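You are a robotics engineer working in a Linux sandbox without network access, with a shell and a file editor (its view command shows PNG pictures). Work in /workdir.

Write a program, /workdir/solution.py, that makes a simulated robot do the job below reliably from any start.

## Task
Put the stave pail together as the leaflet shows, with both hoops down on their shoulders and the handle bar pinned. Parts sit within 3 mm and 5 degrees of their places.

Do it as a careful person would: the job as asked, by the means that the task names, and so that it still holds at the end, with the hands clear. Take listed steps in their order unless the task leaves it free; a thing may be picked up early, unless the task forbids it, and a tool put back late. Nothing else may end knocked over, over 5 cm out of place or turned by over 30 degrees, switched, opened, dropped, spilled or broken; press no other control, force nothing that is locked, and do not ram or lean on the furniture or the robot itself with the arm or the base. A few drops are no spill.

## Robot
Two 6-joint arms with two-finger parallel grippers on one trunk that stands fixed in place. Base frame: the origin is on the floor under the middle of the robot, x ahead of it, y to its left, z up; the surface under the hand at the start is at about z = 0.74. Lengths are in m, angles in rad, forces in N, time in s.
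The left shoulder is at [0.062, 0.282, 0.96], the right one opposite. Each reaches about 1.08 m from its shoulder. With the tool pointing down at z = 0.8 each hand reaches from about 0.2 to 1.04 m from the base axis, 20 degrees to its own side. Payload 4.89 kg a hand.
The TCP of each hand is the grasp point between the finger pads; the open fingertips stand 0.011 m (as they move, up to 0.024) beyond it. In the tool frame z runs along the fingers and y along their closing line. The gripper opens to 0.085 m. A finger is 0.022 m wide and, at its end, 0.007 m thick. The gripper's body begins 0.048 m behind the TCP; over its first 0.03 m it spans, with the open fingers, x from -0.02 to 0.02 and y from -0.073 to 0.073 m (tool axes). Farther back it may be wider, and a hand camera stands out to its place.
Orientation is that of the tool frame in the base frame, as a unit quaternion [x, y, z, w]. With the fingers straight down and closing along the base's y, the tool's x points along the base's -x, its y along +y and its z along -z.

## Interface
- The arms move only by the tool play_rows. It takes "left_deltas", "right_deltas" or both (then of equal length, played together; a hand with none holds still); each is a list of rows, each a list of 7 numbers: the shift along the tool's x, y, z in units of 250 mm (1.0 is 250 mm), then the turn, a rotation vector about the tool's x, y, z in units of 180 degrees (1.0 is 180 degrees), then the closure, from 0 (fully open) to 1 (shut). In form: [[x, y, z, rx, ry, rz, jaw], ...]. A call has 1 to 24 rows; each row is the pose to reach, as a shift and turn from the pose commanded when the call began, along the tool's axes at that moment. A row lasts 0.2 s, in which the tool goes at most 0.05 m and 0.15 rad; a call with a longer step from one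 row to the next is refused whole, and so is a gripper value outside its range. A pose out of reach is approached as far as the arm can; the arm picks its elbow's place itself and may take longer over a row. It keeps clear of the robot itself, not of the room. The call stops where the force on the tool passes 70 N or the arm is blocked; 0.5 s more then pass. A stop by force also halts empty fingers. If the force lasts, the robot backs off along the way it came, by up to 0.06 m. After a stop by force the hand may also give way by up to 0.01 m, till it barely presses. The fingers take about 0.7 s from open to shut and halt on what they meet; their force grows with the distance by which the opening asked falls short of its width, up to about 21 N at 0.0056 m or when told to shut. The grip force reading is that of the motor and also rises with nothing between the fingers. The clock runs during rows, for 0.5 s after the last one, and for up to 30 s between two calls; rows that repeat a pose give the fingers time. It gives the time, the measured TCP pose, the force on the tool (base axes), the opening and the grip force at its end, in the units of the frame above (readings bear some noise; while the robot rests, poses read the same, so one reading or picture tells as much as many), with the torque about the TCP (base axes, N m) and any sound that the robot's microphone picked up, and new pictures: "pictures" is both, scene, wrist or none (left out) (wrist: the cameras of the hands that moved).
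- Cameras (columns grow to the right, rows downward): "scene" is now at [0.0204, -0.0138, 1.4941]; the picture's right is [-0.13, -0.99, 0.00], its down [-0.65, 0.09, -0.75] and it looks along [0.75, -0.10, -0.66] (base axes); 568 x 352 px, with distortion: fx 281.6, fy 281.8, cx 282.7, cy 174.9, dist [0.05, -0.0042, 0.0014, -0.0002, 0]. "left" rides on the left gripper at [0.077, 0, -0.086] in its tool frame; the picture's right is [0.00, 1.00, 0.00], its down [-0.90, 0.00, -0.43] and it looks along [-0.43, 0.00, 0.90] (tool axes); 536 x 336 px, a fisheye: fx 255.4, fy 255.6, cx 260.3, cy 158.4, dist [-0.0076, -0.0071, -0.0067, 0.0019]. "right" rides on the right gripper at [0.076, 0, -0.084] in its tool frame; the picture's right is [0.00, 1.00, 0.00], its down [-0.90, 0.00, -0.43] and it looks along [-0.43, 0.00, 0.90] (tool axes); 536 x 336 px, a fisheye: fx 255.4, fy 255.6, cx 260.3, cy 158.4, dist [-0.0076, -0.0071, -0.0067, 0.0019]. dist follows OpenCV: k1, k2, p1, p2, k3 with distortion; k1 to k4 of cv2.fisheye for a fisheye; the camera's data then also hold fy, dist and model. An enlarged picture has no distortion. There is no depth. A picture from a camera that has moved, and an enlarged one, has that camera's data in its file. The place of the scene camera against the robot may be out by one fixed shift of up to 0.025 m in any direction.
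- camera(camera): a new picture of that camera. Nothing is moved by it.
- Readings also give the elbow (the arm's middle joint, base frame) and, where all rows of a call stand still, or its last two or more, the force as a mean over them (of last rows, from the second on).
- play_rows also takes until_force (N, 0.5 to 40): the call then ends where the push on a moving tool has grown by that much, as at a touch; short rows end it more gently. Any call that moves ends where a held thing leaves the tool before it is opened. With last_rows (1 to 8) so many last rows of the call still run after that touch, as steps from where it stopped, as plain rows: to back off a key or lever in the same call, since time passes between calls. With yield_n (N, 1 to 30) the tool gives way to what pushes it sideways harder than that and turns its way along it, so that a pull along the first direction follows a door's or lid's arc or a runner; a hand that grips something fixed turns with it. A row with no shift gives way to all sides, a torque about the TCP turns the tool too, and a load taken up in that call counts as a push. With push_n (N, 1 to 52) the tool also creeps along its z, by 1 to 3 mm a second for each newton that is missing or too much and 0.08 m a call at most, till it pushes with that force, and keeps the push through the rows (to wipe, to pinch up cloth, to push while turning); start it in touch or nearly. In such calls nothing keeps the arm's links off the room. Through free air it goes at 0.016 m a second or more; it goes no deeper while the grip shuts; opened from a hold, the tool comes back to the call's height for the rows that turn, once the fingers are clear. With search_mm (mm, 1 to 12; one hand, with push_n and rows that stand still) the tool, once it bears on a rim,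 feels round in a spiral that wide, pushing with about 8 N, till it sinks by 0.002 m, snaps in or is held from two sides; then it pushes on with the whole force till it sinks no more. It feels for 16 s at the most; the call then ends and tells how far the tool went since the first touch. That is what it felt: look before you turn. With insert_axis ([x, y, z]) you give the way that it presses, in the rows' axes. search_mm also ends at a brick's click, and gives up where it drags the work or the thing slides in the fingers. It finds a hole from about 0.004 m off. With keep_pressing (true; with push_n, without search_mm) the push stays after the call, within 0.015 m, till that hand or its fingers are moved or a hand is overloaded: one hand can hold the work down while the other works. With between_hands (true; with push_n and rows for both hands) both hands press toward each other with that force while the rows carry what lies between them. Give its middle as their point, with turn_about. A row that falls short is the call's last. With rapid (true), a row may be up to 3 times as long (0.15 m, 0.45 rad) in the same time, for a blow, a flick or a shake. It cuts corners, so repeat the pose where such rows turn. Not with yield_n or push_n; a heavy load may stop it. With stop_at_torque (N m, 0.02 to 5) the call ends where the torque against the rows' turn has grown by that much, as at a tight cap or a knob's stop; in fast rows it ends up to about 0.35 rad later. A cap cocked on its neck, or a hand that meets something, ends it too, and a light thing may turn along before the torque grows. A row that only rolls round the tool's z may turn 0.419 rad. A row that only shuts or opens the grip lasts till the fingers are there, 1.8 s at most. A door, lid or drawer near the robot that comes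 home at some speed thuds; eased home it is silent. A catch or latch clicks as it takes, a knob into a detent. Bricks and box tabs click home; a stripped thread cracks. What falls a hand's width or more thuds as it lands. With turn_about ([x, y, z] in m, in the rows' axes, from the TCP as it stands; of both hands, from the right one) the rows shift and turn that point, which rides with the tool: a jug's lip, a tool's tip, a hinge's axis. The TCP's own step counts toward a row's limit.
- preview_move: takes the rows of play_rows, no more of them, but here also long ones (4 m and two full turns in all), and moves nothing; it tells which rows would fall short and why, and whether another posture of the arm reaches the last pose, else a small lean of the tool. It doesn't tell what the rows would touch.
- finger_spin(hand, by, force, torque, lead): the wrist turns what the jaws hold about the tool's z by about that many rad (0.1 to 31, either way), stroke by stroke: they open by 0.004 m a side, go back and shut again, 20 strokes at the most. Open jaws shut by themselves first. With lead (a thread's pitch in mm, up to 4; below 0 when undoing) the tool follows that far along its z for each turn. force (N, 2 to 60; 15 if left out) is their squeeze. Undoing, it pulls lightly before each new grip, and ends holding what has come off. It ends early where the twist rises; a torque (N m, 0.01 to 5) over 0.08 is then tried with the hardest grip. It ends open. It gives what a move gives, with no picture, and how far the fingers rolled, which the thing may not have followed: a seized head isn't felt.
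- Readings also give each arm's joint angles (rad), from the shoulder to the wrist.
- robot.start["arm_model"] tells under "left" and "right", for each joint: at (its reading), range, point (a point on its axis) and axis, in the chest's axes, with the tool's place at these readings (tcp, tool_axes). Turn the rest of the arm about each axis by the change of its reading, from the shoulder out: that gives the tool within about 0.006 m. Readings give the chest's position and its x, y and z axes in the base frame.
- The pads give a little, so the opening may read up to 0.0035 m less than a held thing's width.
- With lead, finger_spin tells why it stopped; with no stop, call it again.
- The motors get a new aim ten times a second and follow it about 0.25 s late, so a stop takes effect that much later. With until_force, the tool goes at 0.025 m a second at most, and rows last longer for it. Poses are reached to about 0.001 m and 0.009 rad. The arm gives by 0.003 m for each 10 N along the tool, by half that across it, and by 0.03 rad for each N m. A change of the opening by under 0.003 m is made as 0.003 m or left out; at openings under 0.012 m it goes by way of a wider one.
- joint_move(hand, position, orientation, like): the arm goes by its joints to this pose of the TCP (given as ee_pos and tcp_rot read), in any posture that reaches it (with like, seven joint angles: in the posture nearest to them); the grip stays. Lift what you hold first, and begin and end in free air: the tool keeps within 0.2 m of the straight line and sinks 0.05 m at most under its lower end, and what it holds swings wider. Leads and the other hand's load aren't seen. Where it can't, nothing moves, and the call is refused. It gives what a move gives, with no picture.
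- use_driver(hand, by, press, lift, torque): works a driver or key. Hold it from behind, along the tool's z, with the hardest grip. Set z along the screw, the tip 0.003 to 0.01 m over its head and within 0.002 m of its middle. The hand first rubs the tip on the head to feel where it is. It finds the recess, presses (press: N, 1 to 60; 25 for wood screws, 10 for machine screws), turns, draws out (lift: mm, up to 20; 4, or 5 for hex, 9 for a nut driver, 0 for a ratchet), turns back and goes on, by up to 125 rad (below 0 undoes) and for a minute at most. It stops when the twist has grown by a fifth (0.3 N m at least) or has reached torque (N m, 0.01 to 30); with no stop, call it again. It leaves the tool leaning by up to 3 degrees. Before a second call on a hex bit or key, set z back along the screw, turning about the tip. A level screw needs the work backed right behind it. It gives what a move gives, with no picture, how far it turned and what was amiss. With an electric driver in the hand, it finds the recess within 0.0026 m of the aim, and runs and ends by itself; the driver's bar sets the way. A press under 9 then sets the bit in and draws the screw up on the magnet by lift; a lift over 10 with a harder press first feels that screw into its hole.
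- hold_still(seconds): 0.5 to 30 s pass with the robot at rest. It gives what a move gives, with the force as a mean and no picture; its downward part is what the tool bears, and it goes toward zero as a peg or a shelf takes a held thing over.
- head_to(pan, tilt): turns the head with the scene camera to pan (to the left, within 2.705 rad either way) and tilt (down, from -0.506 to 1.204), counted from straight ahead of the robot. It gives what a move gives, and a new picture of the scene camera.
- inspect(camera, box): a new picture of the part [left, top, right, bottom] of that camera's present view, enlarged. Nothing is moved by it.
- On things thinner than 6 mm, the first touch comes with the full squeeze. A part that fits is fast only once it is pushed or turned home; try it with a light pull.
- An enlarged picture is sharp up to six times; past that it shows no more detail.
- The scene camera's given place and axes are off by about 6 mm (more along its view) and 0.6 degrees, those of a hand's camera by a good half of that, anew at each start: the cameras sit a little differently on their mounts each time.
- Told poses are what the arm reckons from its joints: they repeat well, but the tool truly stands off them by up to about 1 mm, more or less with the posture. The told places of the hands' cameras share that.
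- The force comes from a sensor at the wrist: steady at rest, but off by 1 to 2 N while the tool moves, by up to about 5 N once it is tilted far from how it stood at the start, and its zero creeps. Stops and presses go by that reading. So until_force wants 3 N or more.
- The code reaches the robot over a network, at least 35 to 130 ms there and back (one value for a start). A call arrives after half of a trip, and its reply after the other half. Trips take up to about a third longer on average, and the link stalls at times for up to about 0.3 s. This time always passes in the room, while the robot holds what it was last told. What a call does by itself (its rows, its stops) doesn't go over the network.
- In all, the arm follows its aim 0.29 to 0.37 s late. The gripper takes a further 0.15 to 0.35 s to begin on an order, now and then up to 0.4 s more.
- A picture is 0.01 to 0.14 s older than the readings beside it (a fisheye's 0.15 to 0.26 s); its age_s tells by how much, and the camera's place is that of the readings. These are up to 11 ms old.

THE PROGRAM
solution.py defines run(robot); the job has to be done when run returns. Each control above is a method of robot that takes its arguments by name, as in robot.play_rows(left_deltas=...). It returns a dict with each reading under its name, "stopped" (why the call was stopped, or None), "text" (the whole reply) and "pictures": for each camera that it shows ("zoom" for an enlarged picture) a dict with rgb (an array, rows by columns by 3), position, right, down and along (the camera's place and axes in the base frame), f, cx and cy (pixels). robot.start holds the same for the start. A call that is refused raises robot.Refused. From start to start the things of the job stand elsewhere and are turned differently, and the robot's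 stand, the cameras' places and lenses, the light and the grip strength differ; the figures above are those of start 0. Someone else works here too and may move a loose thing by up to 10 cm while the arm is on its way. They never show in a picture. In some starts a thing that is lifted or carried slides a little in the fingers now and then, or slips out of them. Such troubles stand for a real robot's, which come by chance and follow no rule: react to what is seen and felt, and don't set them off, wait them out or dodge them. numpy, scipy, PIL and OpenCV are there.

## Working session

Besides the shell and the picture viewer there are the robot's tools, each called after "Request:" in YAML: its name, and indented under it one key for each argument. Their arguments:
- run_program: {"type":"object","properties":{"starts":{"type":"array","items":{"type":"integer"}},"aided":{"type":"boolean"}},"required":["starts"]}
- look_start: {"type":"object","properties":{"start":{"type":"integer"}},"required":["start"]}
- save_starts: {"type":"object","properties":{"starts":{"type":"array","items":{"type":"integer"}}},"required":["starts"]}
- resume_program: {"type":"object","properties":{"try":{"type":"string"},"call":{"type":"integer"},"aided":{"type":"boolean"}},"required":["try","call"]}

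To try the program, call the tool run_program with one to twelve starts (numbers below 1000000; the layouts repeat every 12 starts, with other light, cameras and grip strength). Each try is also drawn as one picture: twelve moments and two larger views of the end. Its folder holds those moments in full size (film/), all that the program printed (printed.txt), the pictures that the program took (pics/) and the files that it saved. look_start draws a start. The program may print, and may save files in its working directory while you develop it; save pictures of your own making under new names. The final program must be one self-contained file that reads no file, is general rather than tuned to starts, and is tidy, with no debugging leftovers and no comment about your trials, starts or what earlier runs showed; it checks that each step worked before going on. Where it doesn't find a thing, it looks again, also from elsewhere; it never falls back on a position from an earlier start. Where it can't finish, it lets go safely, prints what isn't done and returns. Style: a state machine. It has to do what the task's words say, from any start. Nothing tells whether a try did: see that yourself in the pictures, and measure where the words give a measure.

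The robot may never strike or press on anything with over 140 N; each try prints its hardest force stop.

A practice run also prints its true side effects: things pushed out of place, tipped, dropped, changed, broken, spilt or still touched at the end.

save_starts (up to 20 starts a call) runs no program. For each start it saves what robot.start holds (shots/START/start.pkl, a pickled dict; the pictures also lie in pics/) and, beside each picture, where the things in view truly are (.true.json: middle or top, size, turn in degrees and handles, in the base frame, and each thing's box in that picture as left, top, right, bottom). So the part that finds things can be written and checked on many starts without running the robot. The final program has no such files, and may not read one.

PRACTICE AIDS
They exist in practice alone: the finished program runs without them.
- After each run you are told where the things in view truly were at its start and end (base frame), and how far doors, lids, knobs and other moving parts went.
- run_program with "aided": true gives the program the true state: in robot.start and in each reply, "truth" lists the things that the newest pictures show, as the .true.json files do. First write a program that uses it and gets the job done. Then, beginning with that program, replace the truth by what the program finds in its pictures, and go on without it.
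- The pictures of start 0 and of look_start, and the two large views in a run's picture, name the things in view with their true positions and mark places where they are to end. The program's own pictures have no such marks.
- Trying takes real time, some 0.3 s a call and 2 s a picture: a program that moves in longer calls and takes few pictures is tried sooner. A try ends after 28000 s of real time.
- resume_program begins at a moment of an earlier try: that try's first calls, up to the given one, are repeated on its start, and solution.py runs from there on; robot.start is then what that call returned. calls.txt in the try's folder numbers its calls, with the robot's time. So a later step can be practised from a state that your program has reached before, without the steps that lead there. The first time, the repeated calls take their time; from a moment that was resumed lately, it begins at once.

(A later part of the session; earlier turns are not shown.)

View /workdir/v/a.png

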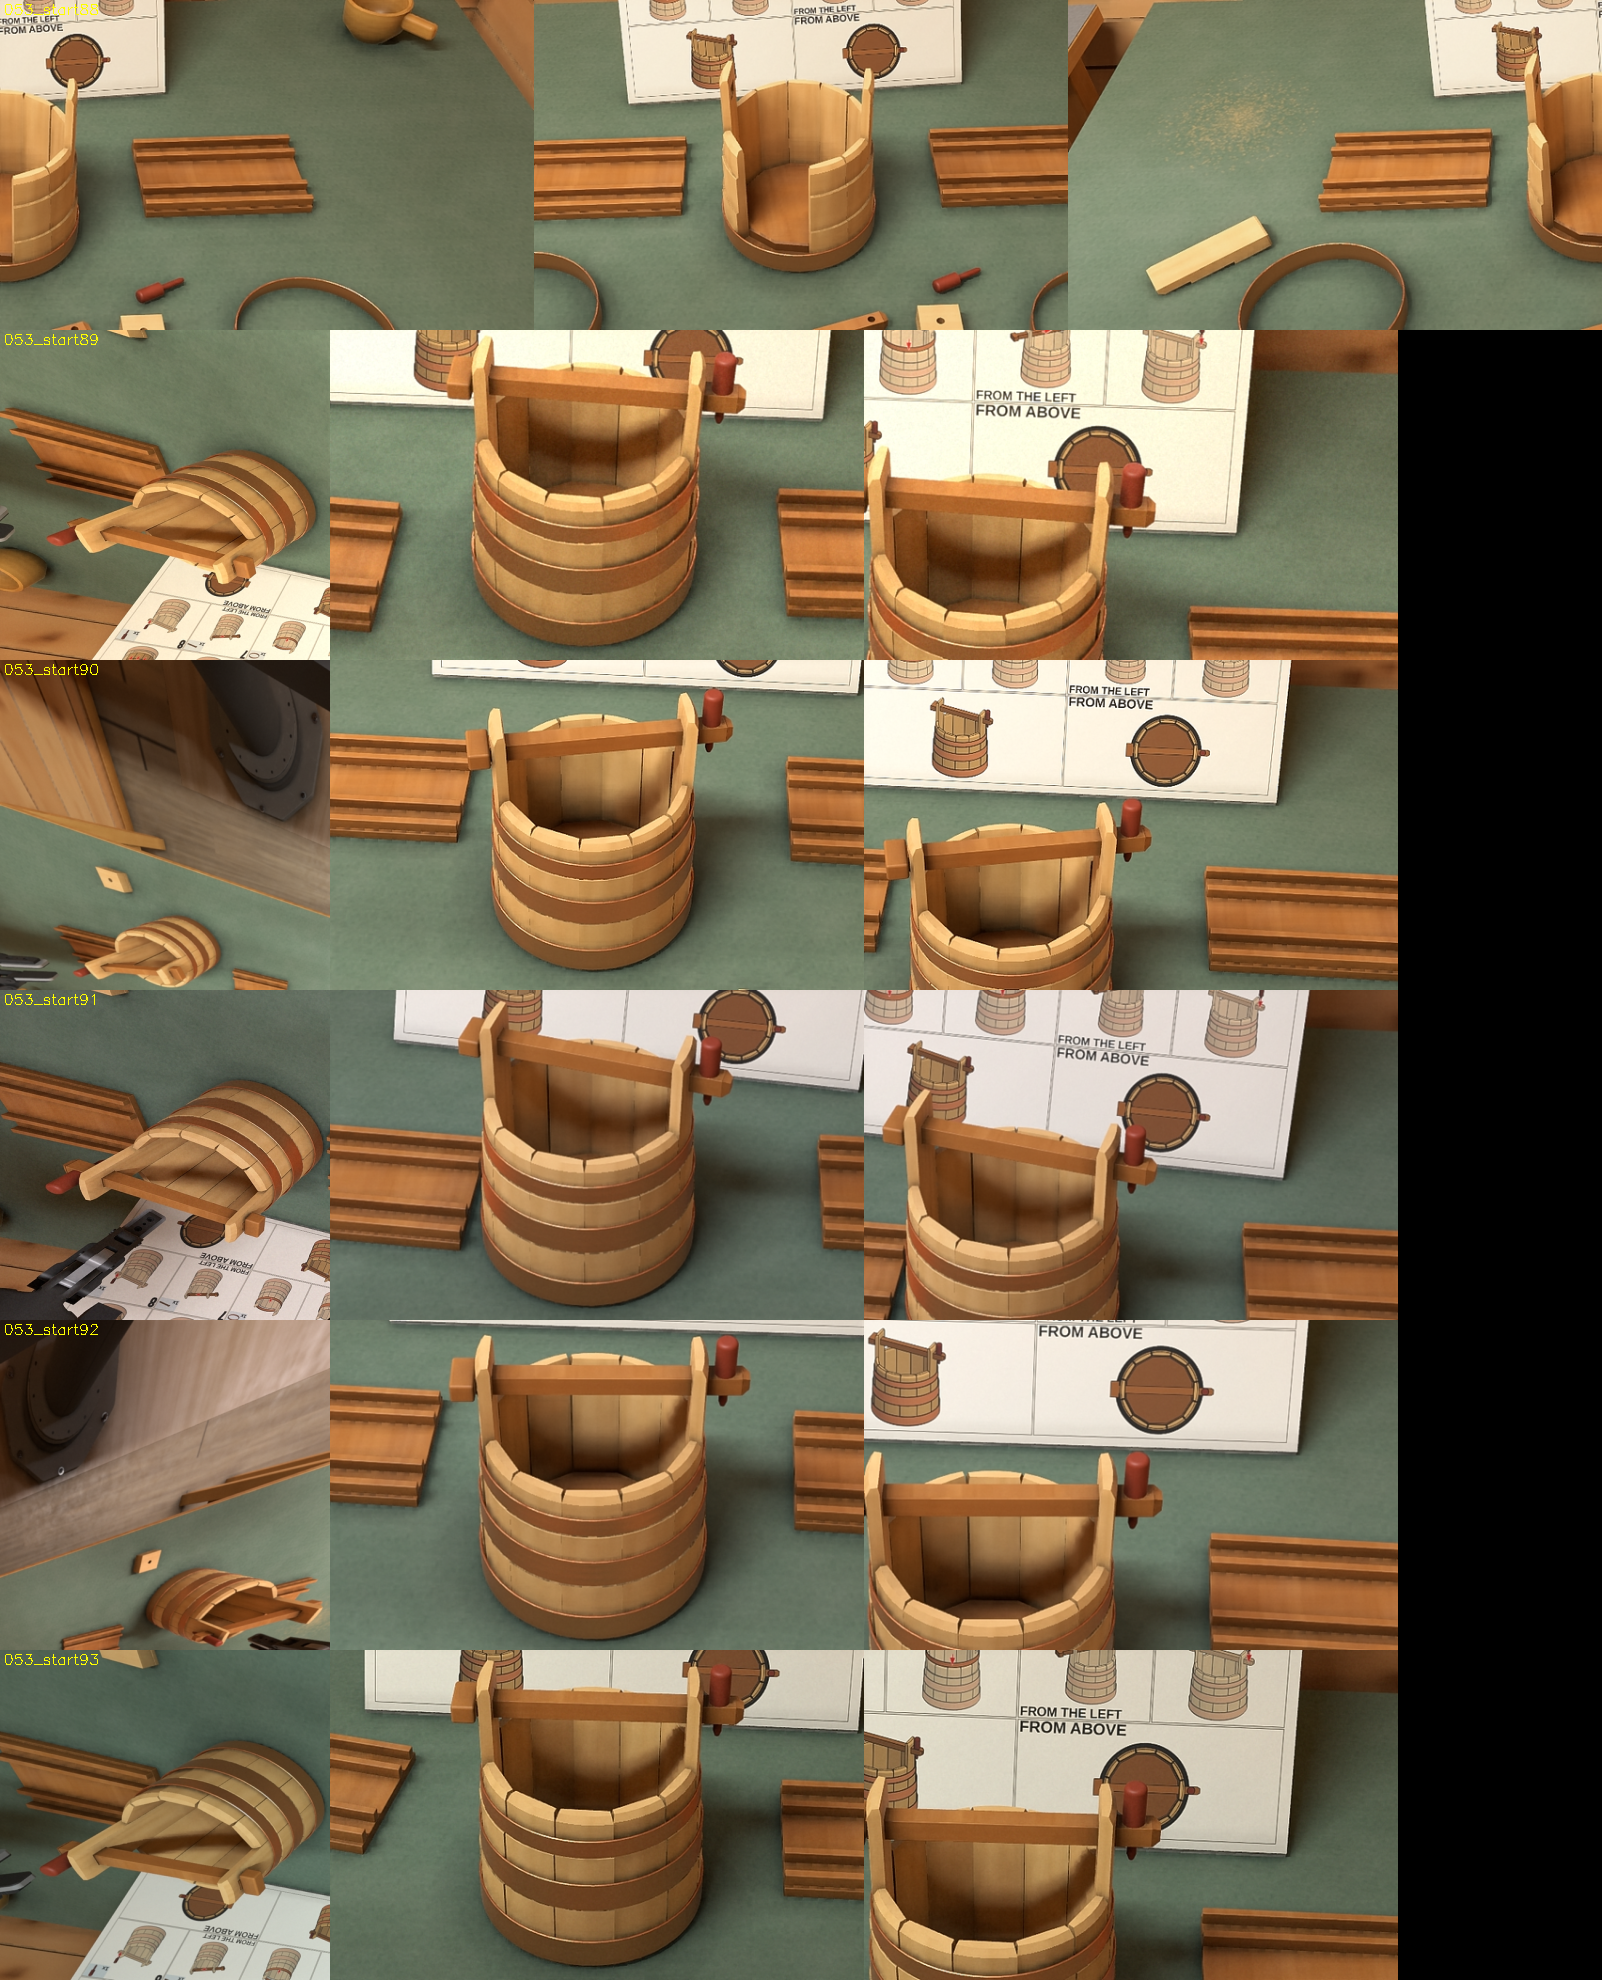

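```bash
cd /workdir && cat src/b_camera.py; cat dev/raw.py | head -40; cat dev/devrun.py; cat dev/fresh.py; cat dev/spoilbar.py; cat dev/ed.py; ls runs/053_start88/pics | grep png | sort -n | sed -n '770,789p'
```

```text
from a_geom import *  # dev

# ----------------------------------------------------------------- cameras

TABLE_COLOUR = np.array([100.0, 122.0, 106.0])


class View:
    """One picture with its lens and place, and the robot's own parts that may show in it."""

    def __init__(self, picture, mount, hands=(), balls=()):
        self.rgb = picture["rgb"]
        self.told = pose(picture["position"], tidy(np.array([picture[k] for k in ("right", "down", "along")]).T))
        self.focal = np.array([picture["f"], picture.get("fy", picture["f"])])
        self.centre = np.array([picture["cx"], picture["cy"]]) - 0.5
        self.model = picture.get("model")
        self.dist = picture.get("dist")
        self.mount = mount
        self.jitter = Correction(0.0007, 0.001)
        self.hands, self.balls = hands, balls
        self.size = np.array(self.rgb.shape[1::-1])
        self.cache = {}

    @property
    def pose(self):
        return self.told @ self.mount.T @ self.jitter.T

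    def pixels(self, c):
        """Pixels of points given in the camera's own axes."""
        if self.model == "fisheye":
            r = np.hypot(c[..., 0], c[..., 1]) + 1e-9
            t = np.arctan2(r, c[..., 2])
            k, s = self.dist, np.minimum(t * t, 1.6)
            scale = t * (1 + s * (k[0] + s * (k[1] + s * (k[2] + s * k[3])))) / r
            return c[..., :2] * scale[..., None] * self.focal + self.centre
        n = c[..., :2] / np.maximum(c[..., 2:], 1e-3)
        if self.model == "radial":
            k, x, y = self.dist, n[..., 0], n[..., 1]
            s = np.minimum(x * x + y * y, 4)
            g = 1 + s * (k[0] + s * (k[1] + s * k[4]))
            n = np.stack([x * g + 2 * k[2] * x * y + k[3] * (s + 2 * x * x),
                          y * g + k[2] * (s + 2 * y * y) + 2 * k[3] * x * y], -1)
        return n * self.focal + self.centre

    def project(self, pts):
        return self.pixels(apply(inv(self.pose), pts))

    def rays(self, px):
        n = (np.asarray(px, float) - self.centre) / self.focal
        if self.model == "fisheye":
            r = np.linalg.norm(n, axis=-1) + 1e-9
            t, k = r, self.dist
            for _ in range(4):
                s = np.minimum(t * t, 1.6)
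                t = r / (1 + s * (k[0] + s * (k[1] + s * (k[2] + s * k[3]))))
            c = np.concatenate([n * (np.sin(t) / r)[..., None], np.cos(t)[..., None]], -1)
        else:
            c = np.concatenate([n, np.ones_like(n[..., :1])], -1)
            for _ in range(5 if self.model else 0):
                c[..., :2] += (px - self.pixels(c)) / self.focal
        return unit(c) @ self.pose[:3, :3].T

    def on_plane(self, px, z):
        d, o = self.rays(px), self.pose[:3, 3]
        return o + d * ((z - o[2]) / np.minimum(d[..., 2], -1e-3))[..., None]

    def inside(self, px, margin=0):
        return np.all((px >= margin) & (px <= self.size - 1 - margin), -1)


def tidy(R):
    u, _, vt = np.linalg.svd(R)
    return u @ vt


class Correction:
    """A small unknown error in a camera's told place, and how large it is likely to be."""

    def __init__(self, shift, turn):
        self.T = np.eye(4)
        self.spread = (shift,) * 3 + (turn,) * 3


class Mount(Correction):
    """What all pictures of one camera share."""

    def __init__(self, shift, turn):
        super().__init__(shift, turn)
        self.table_colour = TABLE_COLOUR


def sample(image, px, mode=cv2.INTER_LINEAR, outside=0):
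    flat = np.asarray(px, np.float32).reshape(-1, 2)
    padded = np.zeros((-(-max(len(flat), 1) // 512) * 512, 2), np.float32)
    padded[:len(flat)] = flat
    out = cv2.remap(image, padded.reshape(-1, 512, 2), None, mode, borderValue=(outside,) * 4)
    return out.reshape((-1,) + image.shape[2:])[:len(flat)].reshape(px.shape[:-1] + image.shape[2:])
"""raw.py RUN call:view,call:view [H]: logged pictures without overlay"""
import sys; sys.path.insert(0,'/workdir/dev')
from devrun import *
from show import grid
from common import save
H=int(sys.argv[3]) if len(sys.argv)>3 else 520; ims=[]
for it in sys.argv[2].split(','):
    n,k=map(int,it.split(':')); im=pickle.load(open(f'/workdir/runs/{sys.argv[1]}/adj_{n:04d}.pkl','rb'))[1][k].rgb
    im=cv2.resize(im,(im.shape[1]*H//im.shape[0],H),interpolation=cv2.INTER_CUBIC); cv2.putText(im,it,(3,14),0,0.5,(255,255,0),1); ims.append(im)
save(grid(ims,1900))
"""Dev harness: logs, checkpoints for resume_program, oracle survey."""
import os
for _k in('OMP_NUM_THREADS','OPENBLAS_NUM_THREADS'): os.environ[_k]='1'
import sys, os, time, pickle, traceback, glob, importlib
sys.path.insert(0,'/workdir/src'); sys.path.insert(0,'/workdir/dev')
import h_job, d_fit, e_motion
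from h_job import *
np.set_printoptions(precision=4,suppress=True,linewidth=200)
LOG=None; T0=time.process_time()
def log(*a):
    global LOG
    if LOG is None: LOG=open('log.txt','a')
    print(*a,file=LOG,flush=True)
class Proxy:
    def __init__(s,robot,n=0): s.r=robot; s.n=n; s.start=robot.start; s.Refused=robot.Refused; s.clock=0; s.truth=None; s.last=None
    def __getattr__(s,name):
        if name.startswith('__'): raise AttributeError(name)
        f=getattr(s.r,name)
        def call(**k):
            s.n+=1; r=f(**k); s.clock=r.get('clock',s.clock)
            if r.get('truth'): s.truth=r['truth']
            if 'clock' in r: s.last=r
            if r.get('stopped'):
                h='left' if 'left_deltas' in k else 'right'
                log('   stop',s.n,r['stopped'][:150].replace('the force on the tool changed by as much as was asked','touch')[:90],h[0],np.round(r[h+'_force'],1),np.round(r[h+'_ee_pos'],4))
            if name=='play_rows':
                h='left' if 'left_deltas' in k else 'right'; rows=k[h+'_deltas']
                if len(rows)==2 and rows[0][6]==1 and abs(rows[0][0])+abs(rows[0][2])<1e-9: log('   closed',s.n,round(r[h+'_gripper_width']*1000,1),np.round(r[h+'_force'],1))
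            snd=[l for l in r['text'].split('\n') if 'sound' in l or 'heard' in l or 'microphone' in l]
            if snd: log('   SOUND',s.n,snd)
            return r
        return call
def slim(v):
    import copy
    w=copy.copy(v); w.cache={k:x for k,x in v.cache.items() if k=='gain'}; return w
View.__getstate__=lambda s:{**s.__dict__,'cache':{k:x for k,x in s.cache.items() if k=='gain'}}
def _thing_state(s): return {**s.__dict__,'shape':None if s.kind in SHAPES else s.shape}
def _thing_set(s,d): s.__dict__.update(d); s.shape=s.shape or SHAPES[s.kind]
Thing.__getstate__=_thing_state; Thing.__setstate__=_thing_set
Rig.__getstate__=lambda s:{**s.__dict__,'robot':None}
def mm(d): return (np.asarray(d)*1000).round(1)
def install(job):
    """log every adjust with pictures"""
    orig=d_fit.adjust
    def adj(unknowns,views,others=(),*a,**k):
        if not job.verbose: return orig(unknowns,views,others,*a,**k)
        n=job.rig.robot.n
        pickle.dump((unknowns,views,list(others),a,k),open(f'adj_{n:04d}.pkl','wb'))
        r=orig(unknowns,views,others,*a,**k)
        log(f'   adj {n}',len(views),'views',' | '.join(f'{u.things[0].kind} {mm(twist(u.start,u.pivot))} s={u.things[0].score:.2f} v={u.things[0].visible:.0f}' for u in unknowns[:3]))
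        return r
    h_job.adjust=adj
    upd=Survey.update
    def update(s):
        pickle.dump((s.world,s.views,s.joined),open(f'survey_{job.rig.robot.n:04d}.pkl','wb')); upd(s)
    Survey.update=update
def compare(job):
    tr=job.rig.robot.truth
    if not tr: return
    K={'pail bottom':'bottom','short stave':'short','long stave':'long','wide hoop':'wide','narrow hoop':'narrow','handle bar':'bar'}; out=[]
    for t in tr:
        if t['name'] not in K: continue
        c=job.world.of_kind(K[t['name']]); e=min([np.linalg.norm(x.middle-t['centre']) for x in c]+[9])
        if e>0.003: out.append((K[t['name']],t['centre'],t['tilt'],round(e*1000)))
    if out: log('   OFF',out)
class DevJob(Job):
    verbose=True; most=7
    def retry(s,reason):
        log(f'!! retry [{s.rig.robot.n}] {reason}', s.arm.load and mm(twist(s.pail.place(s.slot)@s.way[0 if 'shifted' in reason else -1],s.arm.load.T))); return Job.retry(s,reason)
    def is_down(s):
        r=Job.is_down(s); log('   down',r,mm(twist(s.pail.place(s.slot),s.arm.load.T))); return r
    def step(s,state):
        r=s.rig.robot
        pickle.dump((s,state.__name__),open(f'ck_{r.n:04d}.pkl','wb'))
        extra=''; n=state.__name__
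        if n=='pick': p=s.plan; extra=f'{p.arm.side} {p.thing.kind} {p.thing.middle.round(3)} final={p.grasp.final} cost={p.cost:.1f} along={p.grasp.T[:3,2].round(2)} closing={p.grasp.T[:3,1].round(2)} z={p.grasp.T[2,3]*1000:.0f} open={p.opening*1000:.0f} park={bool(s.after_parking)}'
        if n in('drag','draw'): p=s.plan; extra=f'{p.arm.side} {p.thing.kind} {p.thing.middle.round(3)} shift={mm(p.shift)} cost={p.cost:.1f}'
        if n.startswith(('set_','straighten')): extra=f'slot {s.slot}'
        log(f'[{r.n}] t={r.clock:.0f} cpu={time.process_time()-T0:.0f} {n} {extra}')
        try: nxt=state()
        except Trouble as t:
            log(f'!! TROUBLE [{r.n}] {n}: {t}',[round(a.width*1000,1) for a in s.rig.arms]); compare(s); nxt=s.setback(state,t); s.ntr=getattr(s,'ntr',0)+1
            if s.ntr>=s.most: log('GIVE UP'); return None
        if n=='survey': log('   found',{k:[round(float(t.score),2) for t in s.world.of_kind(k)] for k in COUNTS},len(s.world.clutter),s.pail and list(s.pail.parts),mm(twist(np.eye(4),s.rig.mounts['scene'].T))); compare(s)
        if n=='inspect': log('   stray',{k:round(float(s.pail.stray(k))*1000,1) for k in s.pail.parts},'min score',min([(round(float(v.score),2),round(v.visible),str(k)) for k,v in s.pail.parts.items() if v.visible>30]+[(1,)]),{k:round(float(v.score),2) for k,v in s.pail.parts.items() if k not in s.pail.staves}); compare(s)
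        if r.truth and n=='inspect' and len(s.pail.parts)>12: log('   truth',[(t['name'][:4],t['centre'],t['tilt']) for t in r.truth if t['name'] in('long stave','pail bottom','handle bar','wide hoop','narrow hoop') and np.linalg.norm(np.array(t['centre'][:2])-s.pail.bottom.middle[:2])<0.09])
        return nxt
def resume(robot,run,call,cls=DevJob):
    job,name=pickle.load(open(f'/workdir/runs/{run}/ck_{call:04d}.pkl','rb'))
    job.__class__=cls; job.rig.robot=Proxy(robot,call)
    return job,getattr(job,name)
def drive(job,state,until=None):
    install(job)
    try:
        while state and not (until and until(job,state)): state=job.step(state)
    except Exception: log(traceback.format_exc()); print(traceback.format_exc()[-300:]); return
    log('END',job.rig.robot.clock)
def fresh(robot,until=None):
    job=DevJob(Proxy(robot)); drive(job,job.survey,until)
def midway(robot,layout,bottom=None,count=0,until=None):
    """a new job that begins in the middle of an earlier try"""
    p=Proxy(robot); st=dict(p.hold_still(seconds=0.5)); st['pictures']={c:p.camera(camera=c)['pictures'][c] for c in('left','right','scene')}
    log('arm_model' in robot.start)
    st['arm_model']=robot.start.get('arm_model') or pickle.load(open(f'/workdir/shots/{layout}/start.pkl','rb'))['arm_model']
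    p.start=st; job=DevJob(p)
    if bottom:
        w=job.world; job.pail=P=Pail(Thing('bottom',pose([bottom[0],bottom[1],0.74],rot(math.radians(bottom[2])*EZ))))
        for k,sl in [(k,sl) for k,slots in STEPS for sl in slots][:count]: P.parts[sl]=Thing(k,P.place(sl))
        w.things=P.members; w.table=pickle.load(open(f'/workdir/dev/found{layout}.pkl','rb'))[0]
    drive(job,job.survey,until)
import sys
sys.path.insert(0,'/workdir/dev')
from devrun import *
def run(robot): fresh(robot)
import sys
sys.path.insert(0,'/workdir/dev')
from devrun import *
def spoil(job,by):
    keep=Pail.shortfall
    Pail.shortfall=lambda s,bar: keep(s,bar)-by-BAR_PLAY
    job.slide_bar(); Pail.shortfall=keep
    bar=job.pail.parts['bar']; bar.T=bar.T@pose(by*EX)
    log('SPOILT',by)
def run(robot):
    job,state=resume(robot,'037_start62',462)
    drive(job,state,lambda j,s:s==j.choose)
    spoil(job,0.008)
    drive(job,job.inspect,lambda j,s:s==j.finish)
    spoil(job,0.0045)
    drive(job,job.inspect)
def sub(f,a,b):
    f='/workdir/'+f; s=open(f).read(); assert s.count(a)==1,(f,a[:60],s.count(a)); open(f,'w').write(s.replace(a,b))
def between(f,a,b,new):
    f='/workdir/'+f; s=open(f).read(); i=s.index(a); j=s.index(b,i) if b else len(s); open(f,'w').write(s[:i]+new+s[j:])
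A,B,C,D,E,F,G,H=['src/'+n+'.py' for n in 'a_geom b_camera c_shapes d_fit e_motion f_grasp g_find h_job'.split()]
1697_left.png
1699_left.png
1702_right.png
1704_right.png
1707_right.png
1709_right.png
1711_right.png
1713_right.png
1715_right.png
1717_right.png
1719_right.png
1721_right.png
1724_right.png
1726_right.png
1728_right.png
1731_scene.png
1732_scene.png
1733_zoom.png
1734_zoom.png
1735_zoom.png
```

```bash
cd /workdir && cat src/f_grasp.py
```

```text
from e_motion import *  # dev

# ------------------------------------------------------------------- grasps

class Grasp:
    """The tool's pose in a part's frame. With a `final` grasp the part can be put in its place."""

    def __init__(self, tip, along, closing, width, cost, final):
        self.T = pose(tip - along * fingertip(width), np.column_stack([np.cross(closing, along), closing, along]))
        self.width, self.cost, self.final = width, cost, final


def both_ways(tip, along, closing, width, cost, final=False):
    return [Grasp(np.asarray(tip, float), along, side * closing, width, cost, final) for side in (1, -1)]


def degrees(*angles):
    return [math.radians(a) * side for a in angles for side in ((1, -1) if a else (1,))]


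BALANCE = {kind: 0.455 * length for kind, length in STAVE_LENGTH.items()}


def width_grasps(kind):
    """From edge to edge of a stave."""
    grasps = []
    for z in np.array([8, 22, 55, 70, 100, 130, 165] if kind == "long" else [8, 20, 30, 55, 65, 108]) * MM:
        corner = max(stave_outline(STAVE_RADII[np.searchsorted(SHOULDERS, z)]), key=lambda point: point[0])
        for face, lean in itertools.product((1, -1), degrees(0, 15, 30, 45)):
            for deep in np.array([10, 7, 4.5, 2.5] + [0.8, -1.5] * (face > 0)) * MM:
                tip = [0, corner[1] + face * (deep - 11 * MM * abs(math.sin(lean))), z]
                cost = 12 * abs(z - BALANCE[kind]) + lean ** 2 + 150 * max(7 * MM - deep, 0)
                grasps += both_ways(tip, face * EY * math.cos(lean) + EZ * math.sin(lean), EX, 2 * corner[0], cost)
    return grasps


def stave_grasps(kind):
    top, long = STAVE_LENGTH[kind], kind == "long"
    thick = STAVE_RADII - APOTHEM
    grasps = width_grasps(kind)
    for tilt in degrees(0, 15, 30, 45, 60, 75, 90):
        along = np.array([math.sin(tilt), 0, -math.cos(tilt)])
        reach = (15 if long else 13 - 3 * abs(math.sin(2 * tilt))) * MM
        for aside in np.array([0, 4, -4, 8, -8]) * MM:
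            centre = np.array([aside, thick[2] / 2, top - (22 if long else 14) * MM])
            grasps += both_ways(centre + reach * along, along, EY, thick[2], 1.2 * tilt ** 2 + 50 * abs(aside), True)
    for lean in degrees(0, 15, 30, 45):
        along = np.array([0, math.sin(lean), -math.cos(lean)])
        grasps += both_ways([0, 5 * MM, top - 12 * MM] + 10 * MM * along, along, EX, 38 * MM, 1 + lean ** 2)
    for lean in degrees(0, 15, 30, 45, 60, 90, 120, 135, 150, 165) + [math.pi]:
        along = np.array([math.cos(lean), 0, math.sin(lean)])
        for section, z in enumerate(np.array([20, 65, 106][:2 + long]) * MM):
            for deep in np.array([12, 4, -4]) * MM:
                if math.sin(lean) > -0.8 and (abs(math.sin(lean)) < 0.6 or section == 0):
                    cost = 12 * abs(z - BALANCE[kind]) + 50 * (12 * MM - deep)
                    grasps += both_ways([0, thick[section] / 2, z] + deep * along, along, EY, thick[section], cost)
    return grasps


def crown_grasps(kind):
    """Shallow grasps on the top of a stave that stands in the pail."""
    thick, grasps = STAVE_RADII[2] - APOTHEM, []
    for tilt in degrees(0, 15, 30):
        along = np.array([math.sin(tilt), 0, -math.cos(tilt)])
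        tip = [0, thick / 2, STAVE_LENGTH[kind] - 10.5 * MM + 9 * MM * abs(math.sin(tilt))]
        grasps += both_ways(tip, along, EY, thick, 4 * tilt ** 2)
    return grasps


def brace_grasps():
    """Across the top of a long stave in the pail, clear of the bar and of a hand on the bar's head."""
    grasps = []
    for lean in degrees(20, 30, 45):
        along, across = np.array([[0, math.sin(lean), -math.cos(lean)], [0, math.cos(lean), math.sin(lean)]])
        corner = STAVE_LENGTH["long"] * EZ + np.array([0, 11, -18] if lean > 0 else [0, 18, -24]) * MM
        grasps += both_ways(corner - 11 * MM * across, along, EX, 38 * MM, 0.0)
    return grasps


PINCH = {"wide": 11 * MM, "narrow": 9 * MM}


def rim_grasps(radius, height, depth, faces):
    grasps = []
    for out in map(heading, np.arange(24) * math.pi / 12):
        for face in faces:
            for tilt in degrees(0, 20):
                along = -face * EZ * math.cos(tilt) + np.cross(EZ, out) * math.sin(tilt)
                z = height / 2 + face * (height / 2 - depth + 11 * MM * abs(math.sin(tilt)))
                grasps += both_ways((radius - MM) * out + z * EZ, along, out, 2 * MM, 8 * tilt ** 2, True)
    return grasps


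def bar_grasps():
    grasps = []
    for face in (1, -1):
        for tilt in np.radians([0, 10, 20, 30]):
            along = np.array([math.sin(tilt), 0, -face * math.cos(tilt)])
            z = -face * (4.7 * MM - 11 * MM * math.sin(tilt))
            x = BAR_NECK - 3.5 * MM - 11 * MM * math.cos(tilt)
            grasps += both_ways([x, 0, z], along, EY, 30 * MM, 5 * tilt ** 2, True)
    for closing, down in ((EY, EZ), (EY, -EZ), (EZ, EY), (EZ, -EY)):
        for tilt in degrees(0, 30):
            for x in (0.0, -0.03, 0.03, 0.06):
                tip = x * EX + (4.5 * MM - 11 * MM * abs(math.sin(tilt))) * down
                grasps += both_ways(tip, down * math.cos(tilt) + EX * math.sin(tilt), closing, BAR_SIDE,
                                    10 * abs(x) + tilt ** 2)
    return grasps


def pin_grasps():
    grasps = []
    for out in map(heading, np.arange(24) * math.pi / 12):
        closing = np.cross(EZ, out)
        grasps += both_ways((PIN_SHAFT + 15 * MM) * EZ, -EZ, closing, 2 * PIN_HEAD_R, 0.0, True)
        for tilt, deep in itertools.product(np.radians([35, 45, 55, 65, 75]), (5.2 * MM, 4 * MM)):
            tip = (11 * MM * math.cos(tilt) - deep) * out + (PIN_SHAFT + 3 * MM + 11 * MM * math.sin(tilt)) * EZ
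            grasps += both_ways(tip, -out * math.sin(tilt) - EZ * math.cos(tilt), closing, 2 * PIN_HEAD_R,
                                300 * (5.2 * MM - deep), True)
    return grasps


GRASPS = {kind: stave_grasps(kind) for kind in STAVE_LENGTH}
GRASPS.update({kind: rim_grasps(*HOOPS[kind], PINCH[kind], (1, -1)) for kind in HOOPS})
GRASPS.update(bottom=rim_grasps(RIM, RIM_TOP, 8 * MM, (1,)), bar=bar_grasps(), pin=pin_grasps())


# ------------------------------------------------------------------ planning

class Seat:
    """A place for a part and the poses by which it gets there from free air.

    `helper` is the hold that the other hand has to take, `sight` are points on lines of sight that should stay free.
    """

    def __init__(self, name, way, cost=0.0, helper=None, sight=None):
        self.name, self.way, self.cost, self.helper, self.sight = name, np.array(way), cost, helper, sight

    def hidden_by(self, arm, q, width):
        if self.sight is None:
            return False
        T, links = arm.kin.forward(q)
        beside = np.linalg.norm(self.sight[:, None] - arm_balls(links)[0], axis=2) - 1.15 * BALL_RADII
        return min(beside.min(), gripper_gaps(apply(inv(T[0]), self.sight), width).min()) < 0


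class Choice:
    def __init__(self, cost, **fields):
        self.cost = cost
        self.__dict__.update(fields)


def cheapest(options, examine, bound=math.inf, patience=40):
    """The best choice among (least cost, option) pairs, which `examine` turns into a choice or into None."""
    best = None
    for floor, option in sorted(options, key=lambda pair: pair[0]):
        patience -= best is not None
        if floor >= bound or patience < 0:
            break
        choice = examine(option)
        if choice and floor + choice.cost < bound:
            best = choice
            bound = best.cost = floor + choice.cost
    return best


def tightness(clearance):
    """What a small clearance costs."""
    return math.inf if clearance < 1.2 * MM else max(0.0, 7 * MM - clearance) ** 2 / (3 * MM) ** 2


def strain(q):
    """What awkward postures cost: a nearly straight elbow, a wrist near its limits."""
    over = lambda value, limit: np.maximum(value - limit, 0)
    return (3 * over(-q[..., 2], -0.5) + over(np.abs(q[..., 4] - math.pi / 2), 0.5) + 0.04 * np.abs(q[..., 5])
            + 2 * over(np.abs(q[..., 5]), 2.8) + over(np.abs(q[..., 1] + q[..., 2] - q[..., 3]), 0.8))


def backed(T, distance):
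    return T @ pose(-distance * EZ)


def covered(space, thing):
    """Whether something lies on the thing."""
    near = space.points[space.tree.query_ball_point(thing.middle, thing.shape.radius + 0.03)]
    near = near[near[:, 2] > thing.skin[:, 2].min() + 0.008]
    lifted = [thing.shape.depths(apply(inv(shifted(thing.T, up * EZ)), near)).min(1) for up in (0, 0.006, 0.014, 0.03)]
    return ((np.min(lifted[1:], 0) < -2.5 * MM) & (lifted[0] > -1.5 * MM)).sum() > 5


def pick_options(world, arm, thing, grasps):
    """The grasps that the arm reaches from above, with what they cost."""
    if not grasps:
        return []
    T = thing.T @ np.reshape([g.T for g in grasps], (-1, 4, 4))
    q, ok = arm.kin.inverse(T)
    ok &= (T[:, 2, 2] < -0.3) & arm.kin.inverse(backed(T, 0.05))[1] & arm.kin.inverse(pose(0.03 * EZ) @ T)[1]
    pads = np.array([[11 * MM, g.width / 2 + 11 * MM, fingertip(g.width + 8 * MM)] for g in grasps])
    ok &= T[:, 2, 3] - (np.abs(T[:, 2, :3]) * pads).sum(1) > world.table_z
    cost = strain(q) + 1.5 * (1 + T[:, 2, 2]) + sum(2.0 * (np.abs(T - miss).max((1, 2)) < 0.2) for miss in thing.misses)
    return [(cost[k] + grasps[k].cost, grasps[k]) for k in np.nonzero(ok)[0]]


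def examine_pick(space, arm, thing, grasp):
    T = thing.T @ grasp.T
    corners = apply(T, np.vstack([gripper_corners(grasp.width + play) for play in (0, 8 * MM)]))
    if space.world.room_gaps(corners).min() < 1.0 * MM:
        return None
    closed = min(space.hand_gap(T, grasp.width, 7 * MM), space.hand_gap(shifted(T, 0.025 * EZ), grasp.width, 7 * MM))
    if closed < 1.2 * MM or space.arm_gaps(arm.kin, arm.joints(T), OPEN)[0] < 0.012:
        return None

    def examine(play):
        gaps = [space.hand_gap(backed(T, back), grasp.width + play, 7 * MM) for back in (0, 0.02, 0.05)]
        if space.world.room_gaps(apply(T, gripper_corners(grasp.width + play))).min() < 1.3 * MM:
            return None
        return Choice(tightness(min(closed, *gaps)), action="pick", arm=arm, thing=thing, grasp=grasp,
                      opening=grasp.width + play)

    return cheapest([(0.0, 20 * MM), (0.3, 13 * MM), (1.5, 8 * MM)], examine)


class Stance:
    """An arm imagined at a pose."""

    def __init__(self, arm, T, width):
        self.arm, self.T, self.width = arm, T, width
        self.balls = arm_balls(arm.kin.forward(arm.joints(T))[1])[0]
        self.space = Space(World(), beside=self)

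    def leaves_room(self, arm, T, width, least=3 * MM):
        return (arm is not self.arm and self.space.arm_gaps(arm.kin, arm.joints(T), width)[0] > 0.015
                and self.space.hand_gap(T, width) > least and self.space.hand_gap(backed(T, 0.04), width) > 2 * least)


def plan_holds(world, arms, thing, grasps):
    """All ways to take hold of a thing where it stands, best first."""
    space, holds = Space(world, [thing] + [arm.load for arm in arms]), []
    for arm in arms:
        for cost, grasp in pick_options(world, arm, thing, grasps):
            hold = examine_pick(space, arm, thing, grasp)
            if hold and hold.cost < math.inf:
                hold.cost += cost
                hold.stance = Stance(arm, thing.T @ grasp.T, grasp.width)
                holds.append(hold)
    return sorted(holds, key=lambda hold: hold.cost)


RELEASE = 9 * MM


def plan_seat(space, arm, shape, grip, width, seats, slack=0.0):
    """The best seat for a part that is held with the tool pose `grip` in its frame. `slack` eases the margins."""
    def examine(seat):
        tools = seat.way @ grip
        if seat.helper and not all(seat.helper.stance.leaves_room(arm, T, width, 3 * MM - slack) for T in tools[::-1]):
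            return None
        if space.load_gap(shape, seat.way[0]) < 6 * MM - slack:
            return None
        if space.arm_gaps(arm.kin, arm.kin.inverse(tools)[0], width).min() < 0.012 - slack:
            return None
        gaps = [space.hand_gap(T, width, 7 * MM) for T in tools[:-1]]
        gaps += [space.hand_gap(backed(tools[-1], back), width + RELEASE, 7 * MM) for back in (0, 0.03)]
        gaps.append(space.world.room_gaps(apply(tools[-1], gripper_corners(width))).min() + 4 * MM)
        return Choice(tightness(min(gaps) + slack / 2) / 2, seat=seat)

    options = []
    ends = np.array([[seat.way[0] @ grip, seat.way[-1] @ grip, backed(seat.way[-1] @ grip, 0.04)] for seat in seats])
    q, ok = arm.kin.inverse(ends, LEAST_BEND - 40 * slack)
    for seat, rows, fine in zip(seats, q.reshape(-1, 3, 6), ok.reshape(-1, 3)):
        if fine.all() and np.ptp(rows, axis=0).max() < 1.0:
            options.append((seat.cost + strain(rows).max() + 4.0 * seat.hidden_by(arm, rows[0], width), seat))
    return cheapest(options, examine, patience=8)


def hands_apart(giving, taking):
    """The least clearance between two grippers on one part, as the second comes and the first leaves."""
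    near = gripper_skin(round(giving.width / MM) + 10)
    gaps = [gripper_gaps(apply(inv(backed(taking.T, a)) @ backed(giving.T, b), near[::3]), taking.width + 20 * MM).min()
            for a, b in ((0, 0), (0.04, 0), (0, 0.04))]
    return min(gaps)


def takers(space, arm, thing, seats):
    """The final grasps with which the arm could seat the thing, best first."""
    found = []
    for grasp in sorted((g for g in GRASPS[thing.kind] if g.final), key=lambda g: g.cost):
        if len(found) >= 12:
            break
        seating = plan_seat(space, arm, thing.shape, grasp.T, grasp.width, seats)
        if seating:
            found.append((grasp.cost + seating.cost, grasp))
    return sorted(found, key=lambda pair: pair[0])


RELAY = 4.0


def plan_fetch(world, arms, things, seats):
    """The best thing to take next, with which arm and grasp, be it straight to a seat or by way of the other hand."""
    best = None
    spaces = {thing: Space(world, [thing]) for thing in things}
    things = [thing for thing in things if not covered(spaces[thing], thing)]
    for relay, thing, arm in itertools.product((False, True), things, arms):
        space, bound = spaces[thing], best.cost if best else math.inf
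        least = min(seat.cost for seat in seats)
        floor = relay * RELAY + least
        options = pick_options(world, arm, thing, [g for g in GRASPS[thing.kind] if g.final != relay])
        options = [(cost + floor, grasp) for cost, grasp in options if cost + floor < bound]
        seconds = takers(space, arms[1 - arms.index(arm)], thing, seats) if relay and options else []

        def examine(grasp):
            pick = examine_pick(space, arm, thing, grasp)
            if pick and relay:
                rest = next((cost for cost, second in seconds if hands_apart(grasp, second) > 8 * MM), math.inf)
            else:
                seating = pick and plan_seat(space, arm, thing.shape, grasp.T, grasp.width, seats)
                rest = seating.cost if seating else math.inf
            if pick:
                pick.cost += rest - least
            return pick

        if seconds or not relay:
            best = cheapest(options, examine, bound) or best
    return best


def plan_relay(world, giver, taker, seats, places):
    """Where the giver should hold out its load, and how the taker should grasp it."""
    thing = giver.load
    space = Space(world, [thing])
    giving = Choice(0, T=inv(giver.grip), width=giver.width)
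    turns = Rotation.random(1500, random_state=0).as_matrix()
    held = np.array([[pose(place - R @ thing.shape.middle, R) for R in turns] for place in places]).reshape(-1, 4, 4)

    def postures(arm, T):
        q, ok = arm.kin.inverse(T)
        return q, np.where(ok & arm.kin.inverse(backed(T, 0.07))[1], strain(q) + 2 * (1 + T[:, 2, 2]) ** 2, math.inf)

    giver_q, giver_cost = postures(giver, held @ giving.T)
    giver_cost += 0.1 * np.abs(giver_q - giver.joints(giver.T)).sum(1)
    carried = apply(giver.grip, thing.shape.sparse)

    def examine(grasp):
        apart = hands_apart(giving, grasp)
        taker_q, taker_cost = postures(taker, held @ grasp.T)
        total = giver_cost + taker_cost
        for k in np.argsort(total)[:40 * (apart > 5 * MM)]:
            if (total[k] < math.inf and space.gaps(giver.kin, giver_q[k], OPEN, carried)[0] >= MARGIN
                    and space.gaps(taker.kin, taker_q[k], OPEN)[0] >= MARGIN):
                stance = Stance(giver, held[k] @ giving.T, giver.width)
                if stance.leaves_room(taker, held[k] @ grasp.T, grasp.width):
                    return Choice(total[k] + tightness(apart / 2), held=held[k], grasp=grasp)
        return None

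    return cheapest(takers(space, taker, thing, seats), examine, patience=5)


UPSIDES = {"short": [EZ, EY, -EY], "long": [EZ, EY, -EY], "bar": [EZ, -EZ, EY, -EY], "wide": [EZ, -EZ],
           "narrow": [EZ, -EZ], "bottom": [EZ], "pin": [heading(k * math.pi / 12) for k in range(24)]}


def upside(kind, tool):
    """Of the sides that a part can rest with upward, the one toward a tool with this pose in the part's frame."""
    return min(UPSIDES[kind], key=lambda up: up @ tool[:3, 2])


def plan_lift(world, arms, things):
    """The best grasp on any of the things that is only to be set down elsewhere."""
    best = None
    for thing in things:
        space = Space(world, [thing])
        grasps = [g for g in GRASPS[thing.kind] if upside(thing.kind, g.T) @ g.T[:3, 2] < -0.55]
        for arm in [] if covered(space, thing) else arms:
            examine = functools.partial(examine_pick, space, arm, thing)
            best = cheapest(pick_options(world, arm, thing, grasps), examine, best.cost if best else math.inf) or best
    return best


def plan_parking(world, arm, avoid):
    """The tool's pose at which its load comes to rest in the open, well away from the point to avoid."""
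    thing, space = arm.load, Space(world, [arm.load])
    up = upside(thing.kind, inv(arm.grip))
    tool = pose(R=frame(up, np.roll(up, 1) + 0.1).T) @ pose(-thing.shape.middle) @ inv(arm.grip)
    load = apply(arm.grip, thing.shape.sparse)
    lowest = apply(tool, np.vstack([load, *gripper_corners(arm.width)]))[:, 2].min()
    spots = layers((lattice(world.table + [[0.13], [-0.13]], 0.03), world.table_z))
    room = space.near(spots + 0.02 * EZ, 0.2) - np.linalg.norm(apply(tool, load)[:, :2], axis=1).max()
    reach = np.linalg.norm((spots - arm.base)[:, :2], axis=1)
    costs = (30 * np.maximum(0.08 - room, 0) + 20 * np.maximum(0.28 - np.linalg.norm(spots - avoid, axis=1), 0)
             + 10 * np.maximum(reach - 0.66, 0) + np.linalg.norm(spots - thing.middle, axis=1))
    T = np.array([pose(spot - lowest * EZ, rot(k * math.pi / 4 * EZ)) @ tool for spot in spots for k in range(8)])
    q, ok = arm.kin.inverse(T)
    ok &= arm.kin.inverse(pose(0.14 * EZ) @ T)[1]
    costs = np.repeat(costs, 8) + 2 * strain(q)

    def examine(T):
        above = arm.kin.inverse([shifted(T, up * EZ) for up in (0.02, 0.06)])[0]
        free = space.gaps(arm.kin, above, arm.width + 0.02, load)[0].min() > 0.012
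        free = free and min(space.hand_gap(T, OPEN), space.load_gap(thing.shape, T @ arm.grip)) > 0.012
        return Choice(0, T=T) if free else None

    return cheapest(zip(costs[ok], T[ok]), examine)


def laid_flat(world, thing):
    """The pose of a lying thing once it has nothing under it but the table."""
    up = thing.T[:3, :3] @ upside(thing.kind, inv(thing.T) @ pose(R=DOWN))
    flat = centred(thing.kind, thing.middle, rot(math.acos(min(up[2], 1)) * unit(np.cross(up, EZ))) @ thing.T[:3, :3])
    return shifted(flat.T, (world.table_z - flat.skin[:, 2].min()) * EZ)


def plan_drag(world, arms, thing):
    """A press with the shut fingers, and a pull, that bring a lying thing to where it can be lifted."""
    space, flat, axis = Space(world, [thing]), laid_flat(world, thing), thing.T[:3, :3] @ thing.shape.axis
    if thing.kind not in SLENDER or abs(axis[2]) > 0.4:
        return None
    near = space.points[space.tree.query_ball_point(thing.middle, 0.22)]
    overlap = lambda shift: (thing.shape.depths(apply(inv(shifted(thing.T, shift)), near)).min(1) < -MM).sum()
    bearing, at_first = math.atan2(axis[1], axis[0]), overlap(0 * EZ)

    def press(T, along, R):
        spot = pose(apply(T, thing.shape.middle + along * thing.shape.axis), R)
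        skin = apply(T, thing.shape.skin)
        under = np.all(np.abs(apply(inv(spot), skin)[:, :2]) < [12 * MM, 8 * MM], 1)
        return pose([*spot[:2, 3], skin[under, 2].max(initial=world.table_z) + fingertip(0.0)], R)

    @functools.lru_cache(maxsize=None)
    def outcome(a, length):
        end = shifted(flat, length * heading(a))
        free = all(overlap(d * heading(a)) <= at_first + 4 for d in np.arange(0.006, length, 0.006))
        free = free and space.load_gap(thing.shape, end) > 6 * MM
        return free and plan_lift(world.changed([thing]), arms, [thing.at(end)])

    def examine(option):
        arm, along, R, a, length = option
        T, shift = press(thing.T, along, R), length * heading(a)
        poses = [shifted(T, up * EZ) for up in (0.05, 0.02, 0)]
        poses += [shifted(press(flat, along, R), t * shift) for t in (0.6, 1)]
        if not outcome(a, length) or not arm.reaches(poses):
            return None
        if space.arm_gaps(arm.kin, arm.kin.inverse(poses)[0], 0.0).min() < 0.012:
            return None
        clearance = min(space.hand_gap(T, 0.0, 7 * MM) for T in poses + [shifted(T, t * shift) for t in (0.15, 0.35)])
        return Choice(tightness(clearance) + outcome(a, length).cost, action="drag", arm=arm, thing=thing, T=T,
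                      lowest=min(T[2, 3], poses[-1][2, 3]) - 6 * MM, shift=shift)

    futile = [unit(shift) for middle, shift in world.drags if np.linalg.norm(middle - thing.middle) < 8 * MM]
    options = []
    for arm, along, k in itertools.product(arms, np.array([0, 0.3, -0.3, 0.6, -0.6]) * thing.shape.radius, range(4)):
        R = rot((bearing + k * math.pi / 2) * EZ) @ DOWN
        posture = strain(arm.joints(pose(thing.middle, R))) + 0.5 * (k % 2)
        for a, length in itertools.product(np.arange(12) * math.pi / 6, (0.04, 0.07, 0.11)):
            cost = posture + 10 * length + abs(along) * (5 + 60 * abs(math.sin(a)))
            cost += sum(4 * max(tried @ heading(bearing + a), 0) ** 4 for tried in futile)
            options.append((cost, (arm, along, R, bearing + a, length)))
    return cheapest(options, examine, patience=60)


def slides_freely(space, thing, shift):
    least = min(space.load_gap(thing.shape, thing.T), 8 * MM)
    return all(space.load_gap(thing.shape, shifted(thing.T, t * shift)) >= least for t in (0.25, 0.5, 0.75, 1))


def plan_draw(world, arms, ring, shift):
    """A pinch on the rim of the bottom or of a hoop, by which it can be drawn along the table."""
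    space = Space(world, [ring])
    leading = [g for g in GRASPS[ring.kind] if unit((ring.T @ g.T)[:2, 3] - ring.middle[:2]) @ unit(shift[:2]) > 0.7]
    for hold in plan_holds(world, arms, ring, leading):
        way = [shifted(hold.stance.T, t * shift) for t in (0.25, 0.5, 0.75, 1)]
        if hold.arm.reaches(way) and min(space.hand_gap(T, 0.015) for T in way) > 4 * MM:
            hold.action, hold.opening, hold.shift = "draw", 11 * MM, shift
            return hold
    return None


def first(plans):
    return next(filter(None, plans), None)


def plan_removal(world, arms, crowd, thing):
    """A way to draw a hoop out from under a thing, or else to lift or drag one of the crowd round it."""
    def draws(hoop):
        space, away = Space(world, [hoop, thing]), math.atan2(*(hoop.middle - thing.middle)[1::-1])
        shifts = [length * heading(away + a) for length in (0.07, 0.05, 0.03) for a in degrees(0, 20, 40)]
        on_table = lambda point: np.all((point[:2] > world.table[0] + 0.05) & (point[:2] < world.table[1] - 0.05))
        return (plan_draw(world, arms, hoop, shift) for shift in shifts
                if on_table(hoop.middle + shift) and slides_freely(space, hoop, shift))

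    under = [t for t in crowd if t.kind in HOOPS and cKDTree(t.skin).query(thing.skin)[0].min() < 6 * MM]
    return (first(plan for hoop in under for plan in draws(hoop)) or plan_lift(world, arms, crowd)
            or first(plan_drag(world, arms, t) for t in crowd))


def plan_clearing(world, arms, things, loose):
    """The first step toward getting one of the things into the open: on the thing itself, or on what is in its way."""
    def by(planner, thing):
        beside = cKDTree(thing.skin)
        crowd = [t for t in loose if t is not thing and beside.query(t.skin[::5])[0].min() < 0.08]
        plan = planner(world, arms, thing)
        if plan or not crowd or not planner(world.changed(crowd), arms, thing):
            return plan
        needed = [t for t in crowd if not planner(world.changed(set(crowd) - {t}), arms, thing)]
        return plan_removal(world, arms, needed, thing) or plan_removal(world, arms, crowd, thing)

    lift = lambda world, arms, thing: plan_lift(world, arms, [thing])
    indirect = (by(planner, thing) for planner in (lift, plan_drag) for thing in things)
    return plan_lift(world, arms, things) or first(indirect)


FARTHEST = 0.845


def plan_site(world, arms, bottom):
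    """The shift that brings the bottom to where both hands reach all round it."""
    space = Space(world, world.of_kind(*GRASPS))

    def cost(shift):
        reach = max(np.linalg.norm((bottom.middle + shift - arm.base)[:2]) for arm in arms)
        return 4 * max(reach - FARTHEST, 0) + np.linalg.norm(shift) + 0.03 * shift.any()

    lengths = (0, 0.03, 0.045, 0.06, 0.08, 0.1, 0.125, 0.15)
    shifts = [length * heading(a) for length in lengths for a in np.radians(range(120, 241, 15))]
    return next(shift for shift in sorted(shifts, key=cost) if slides_freely(space, bottom, shift))
```

Request:
save_starts:
  starts: [88,90]

```text
shots/88: start.pkl, pics/000_scene.true.json, pics/000_right.true.json, pics/000_left.true.json
shots/90: start.pkl, pics/000_scene.true.json, pics/000_right.true.json, pics/000_left.true.json
```

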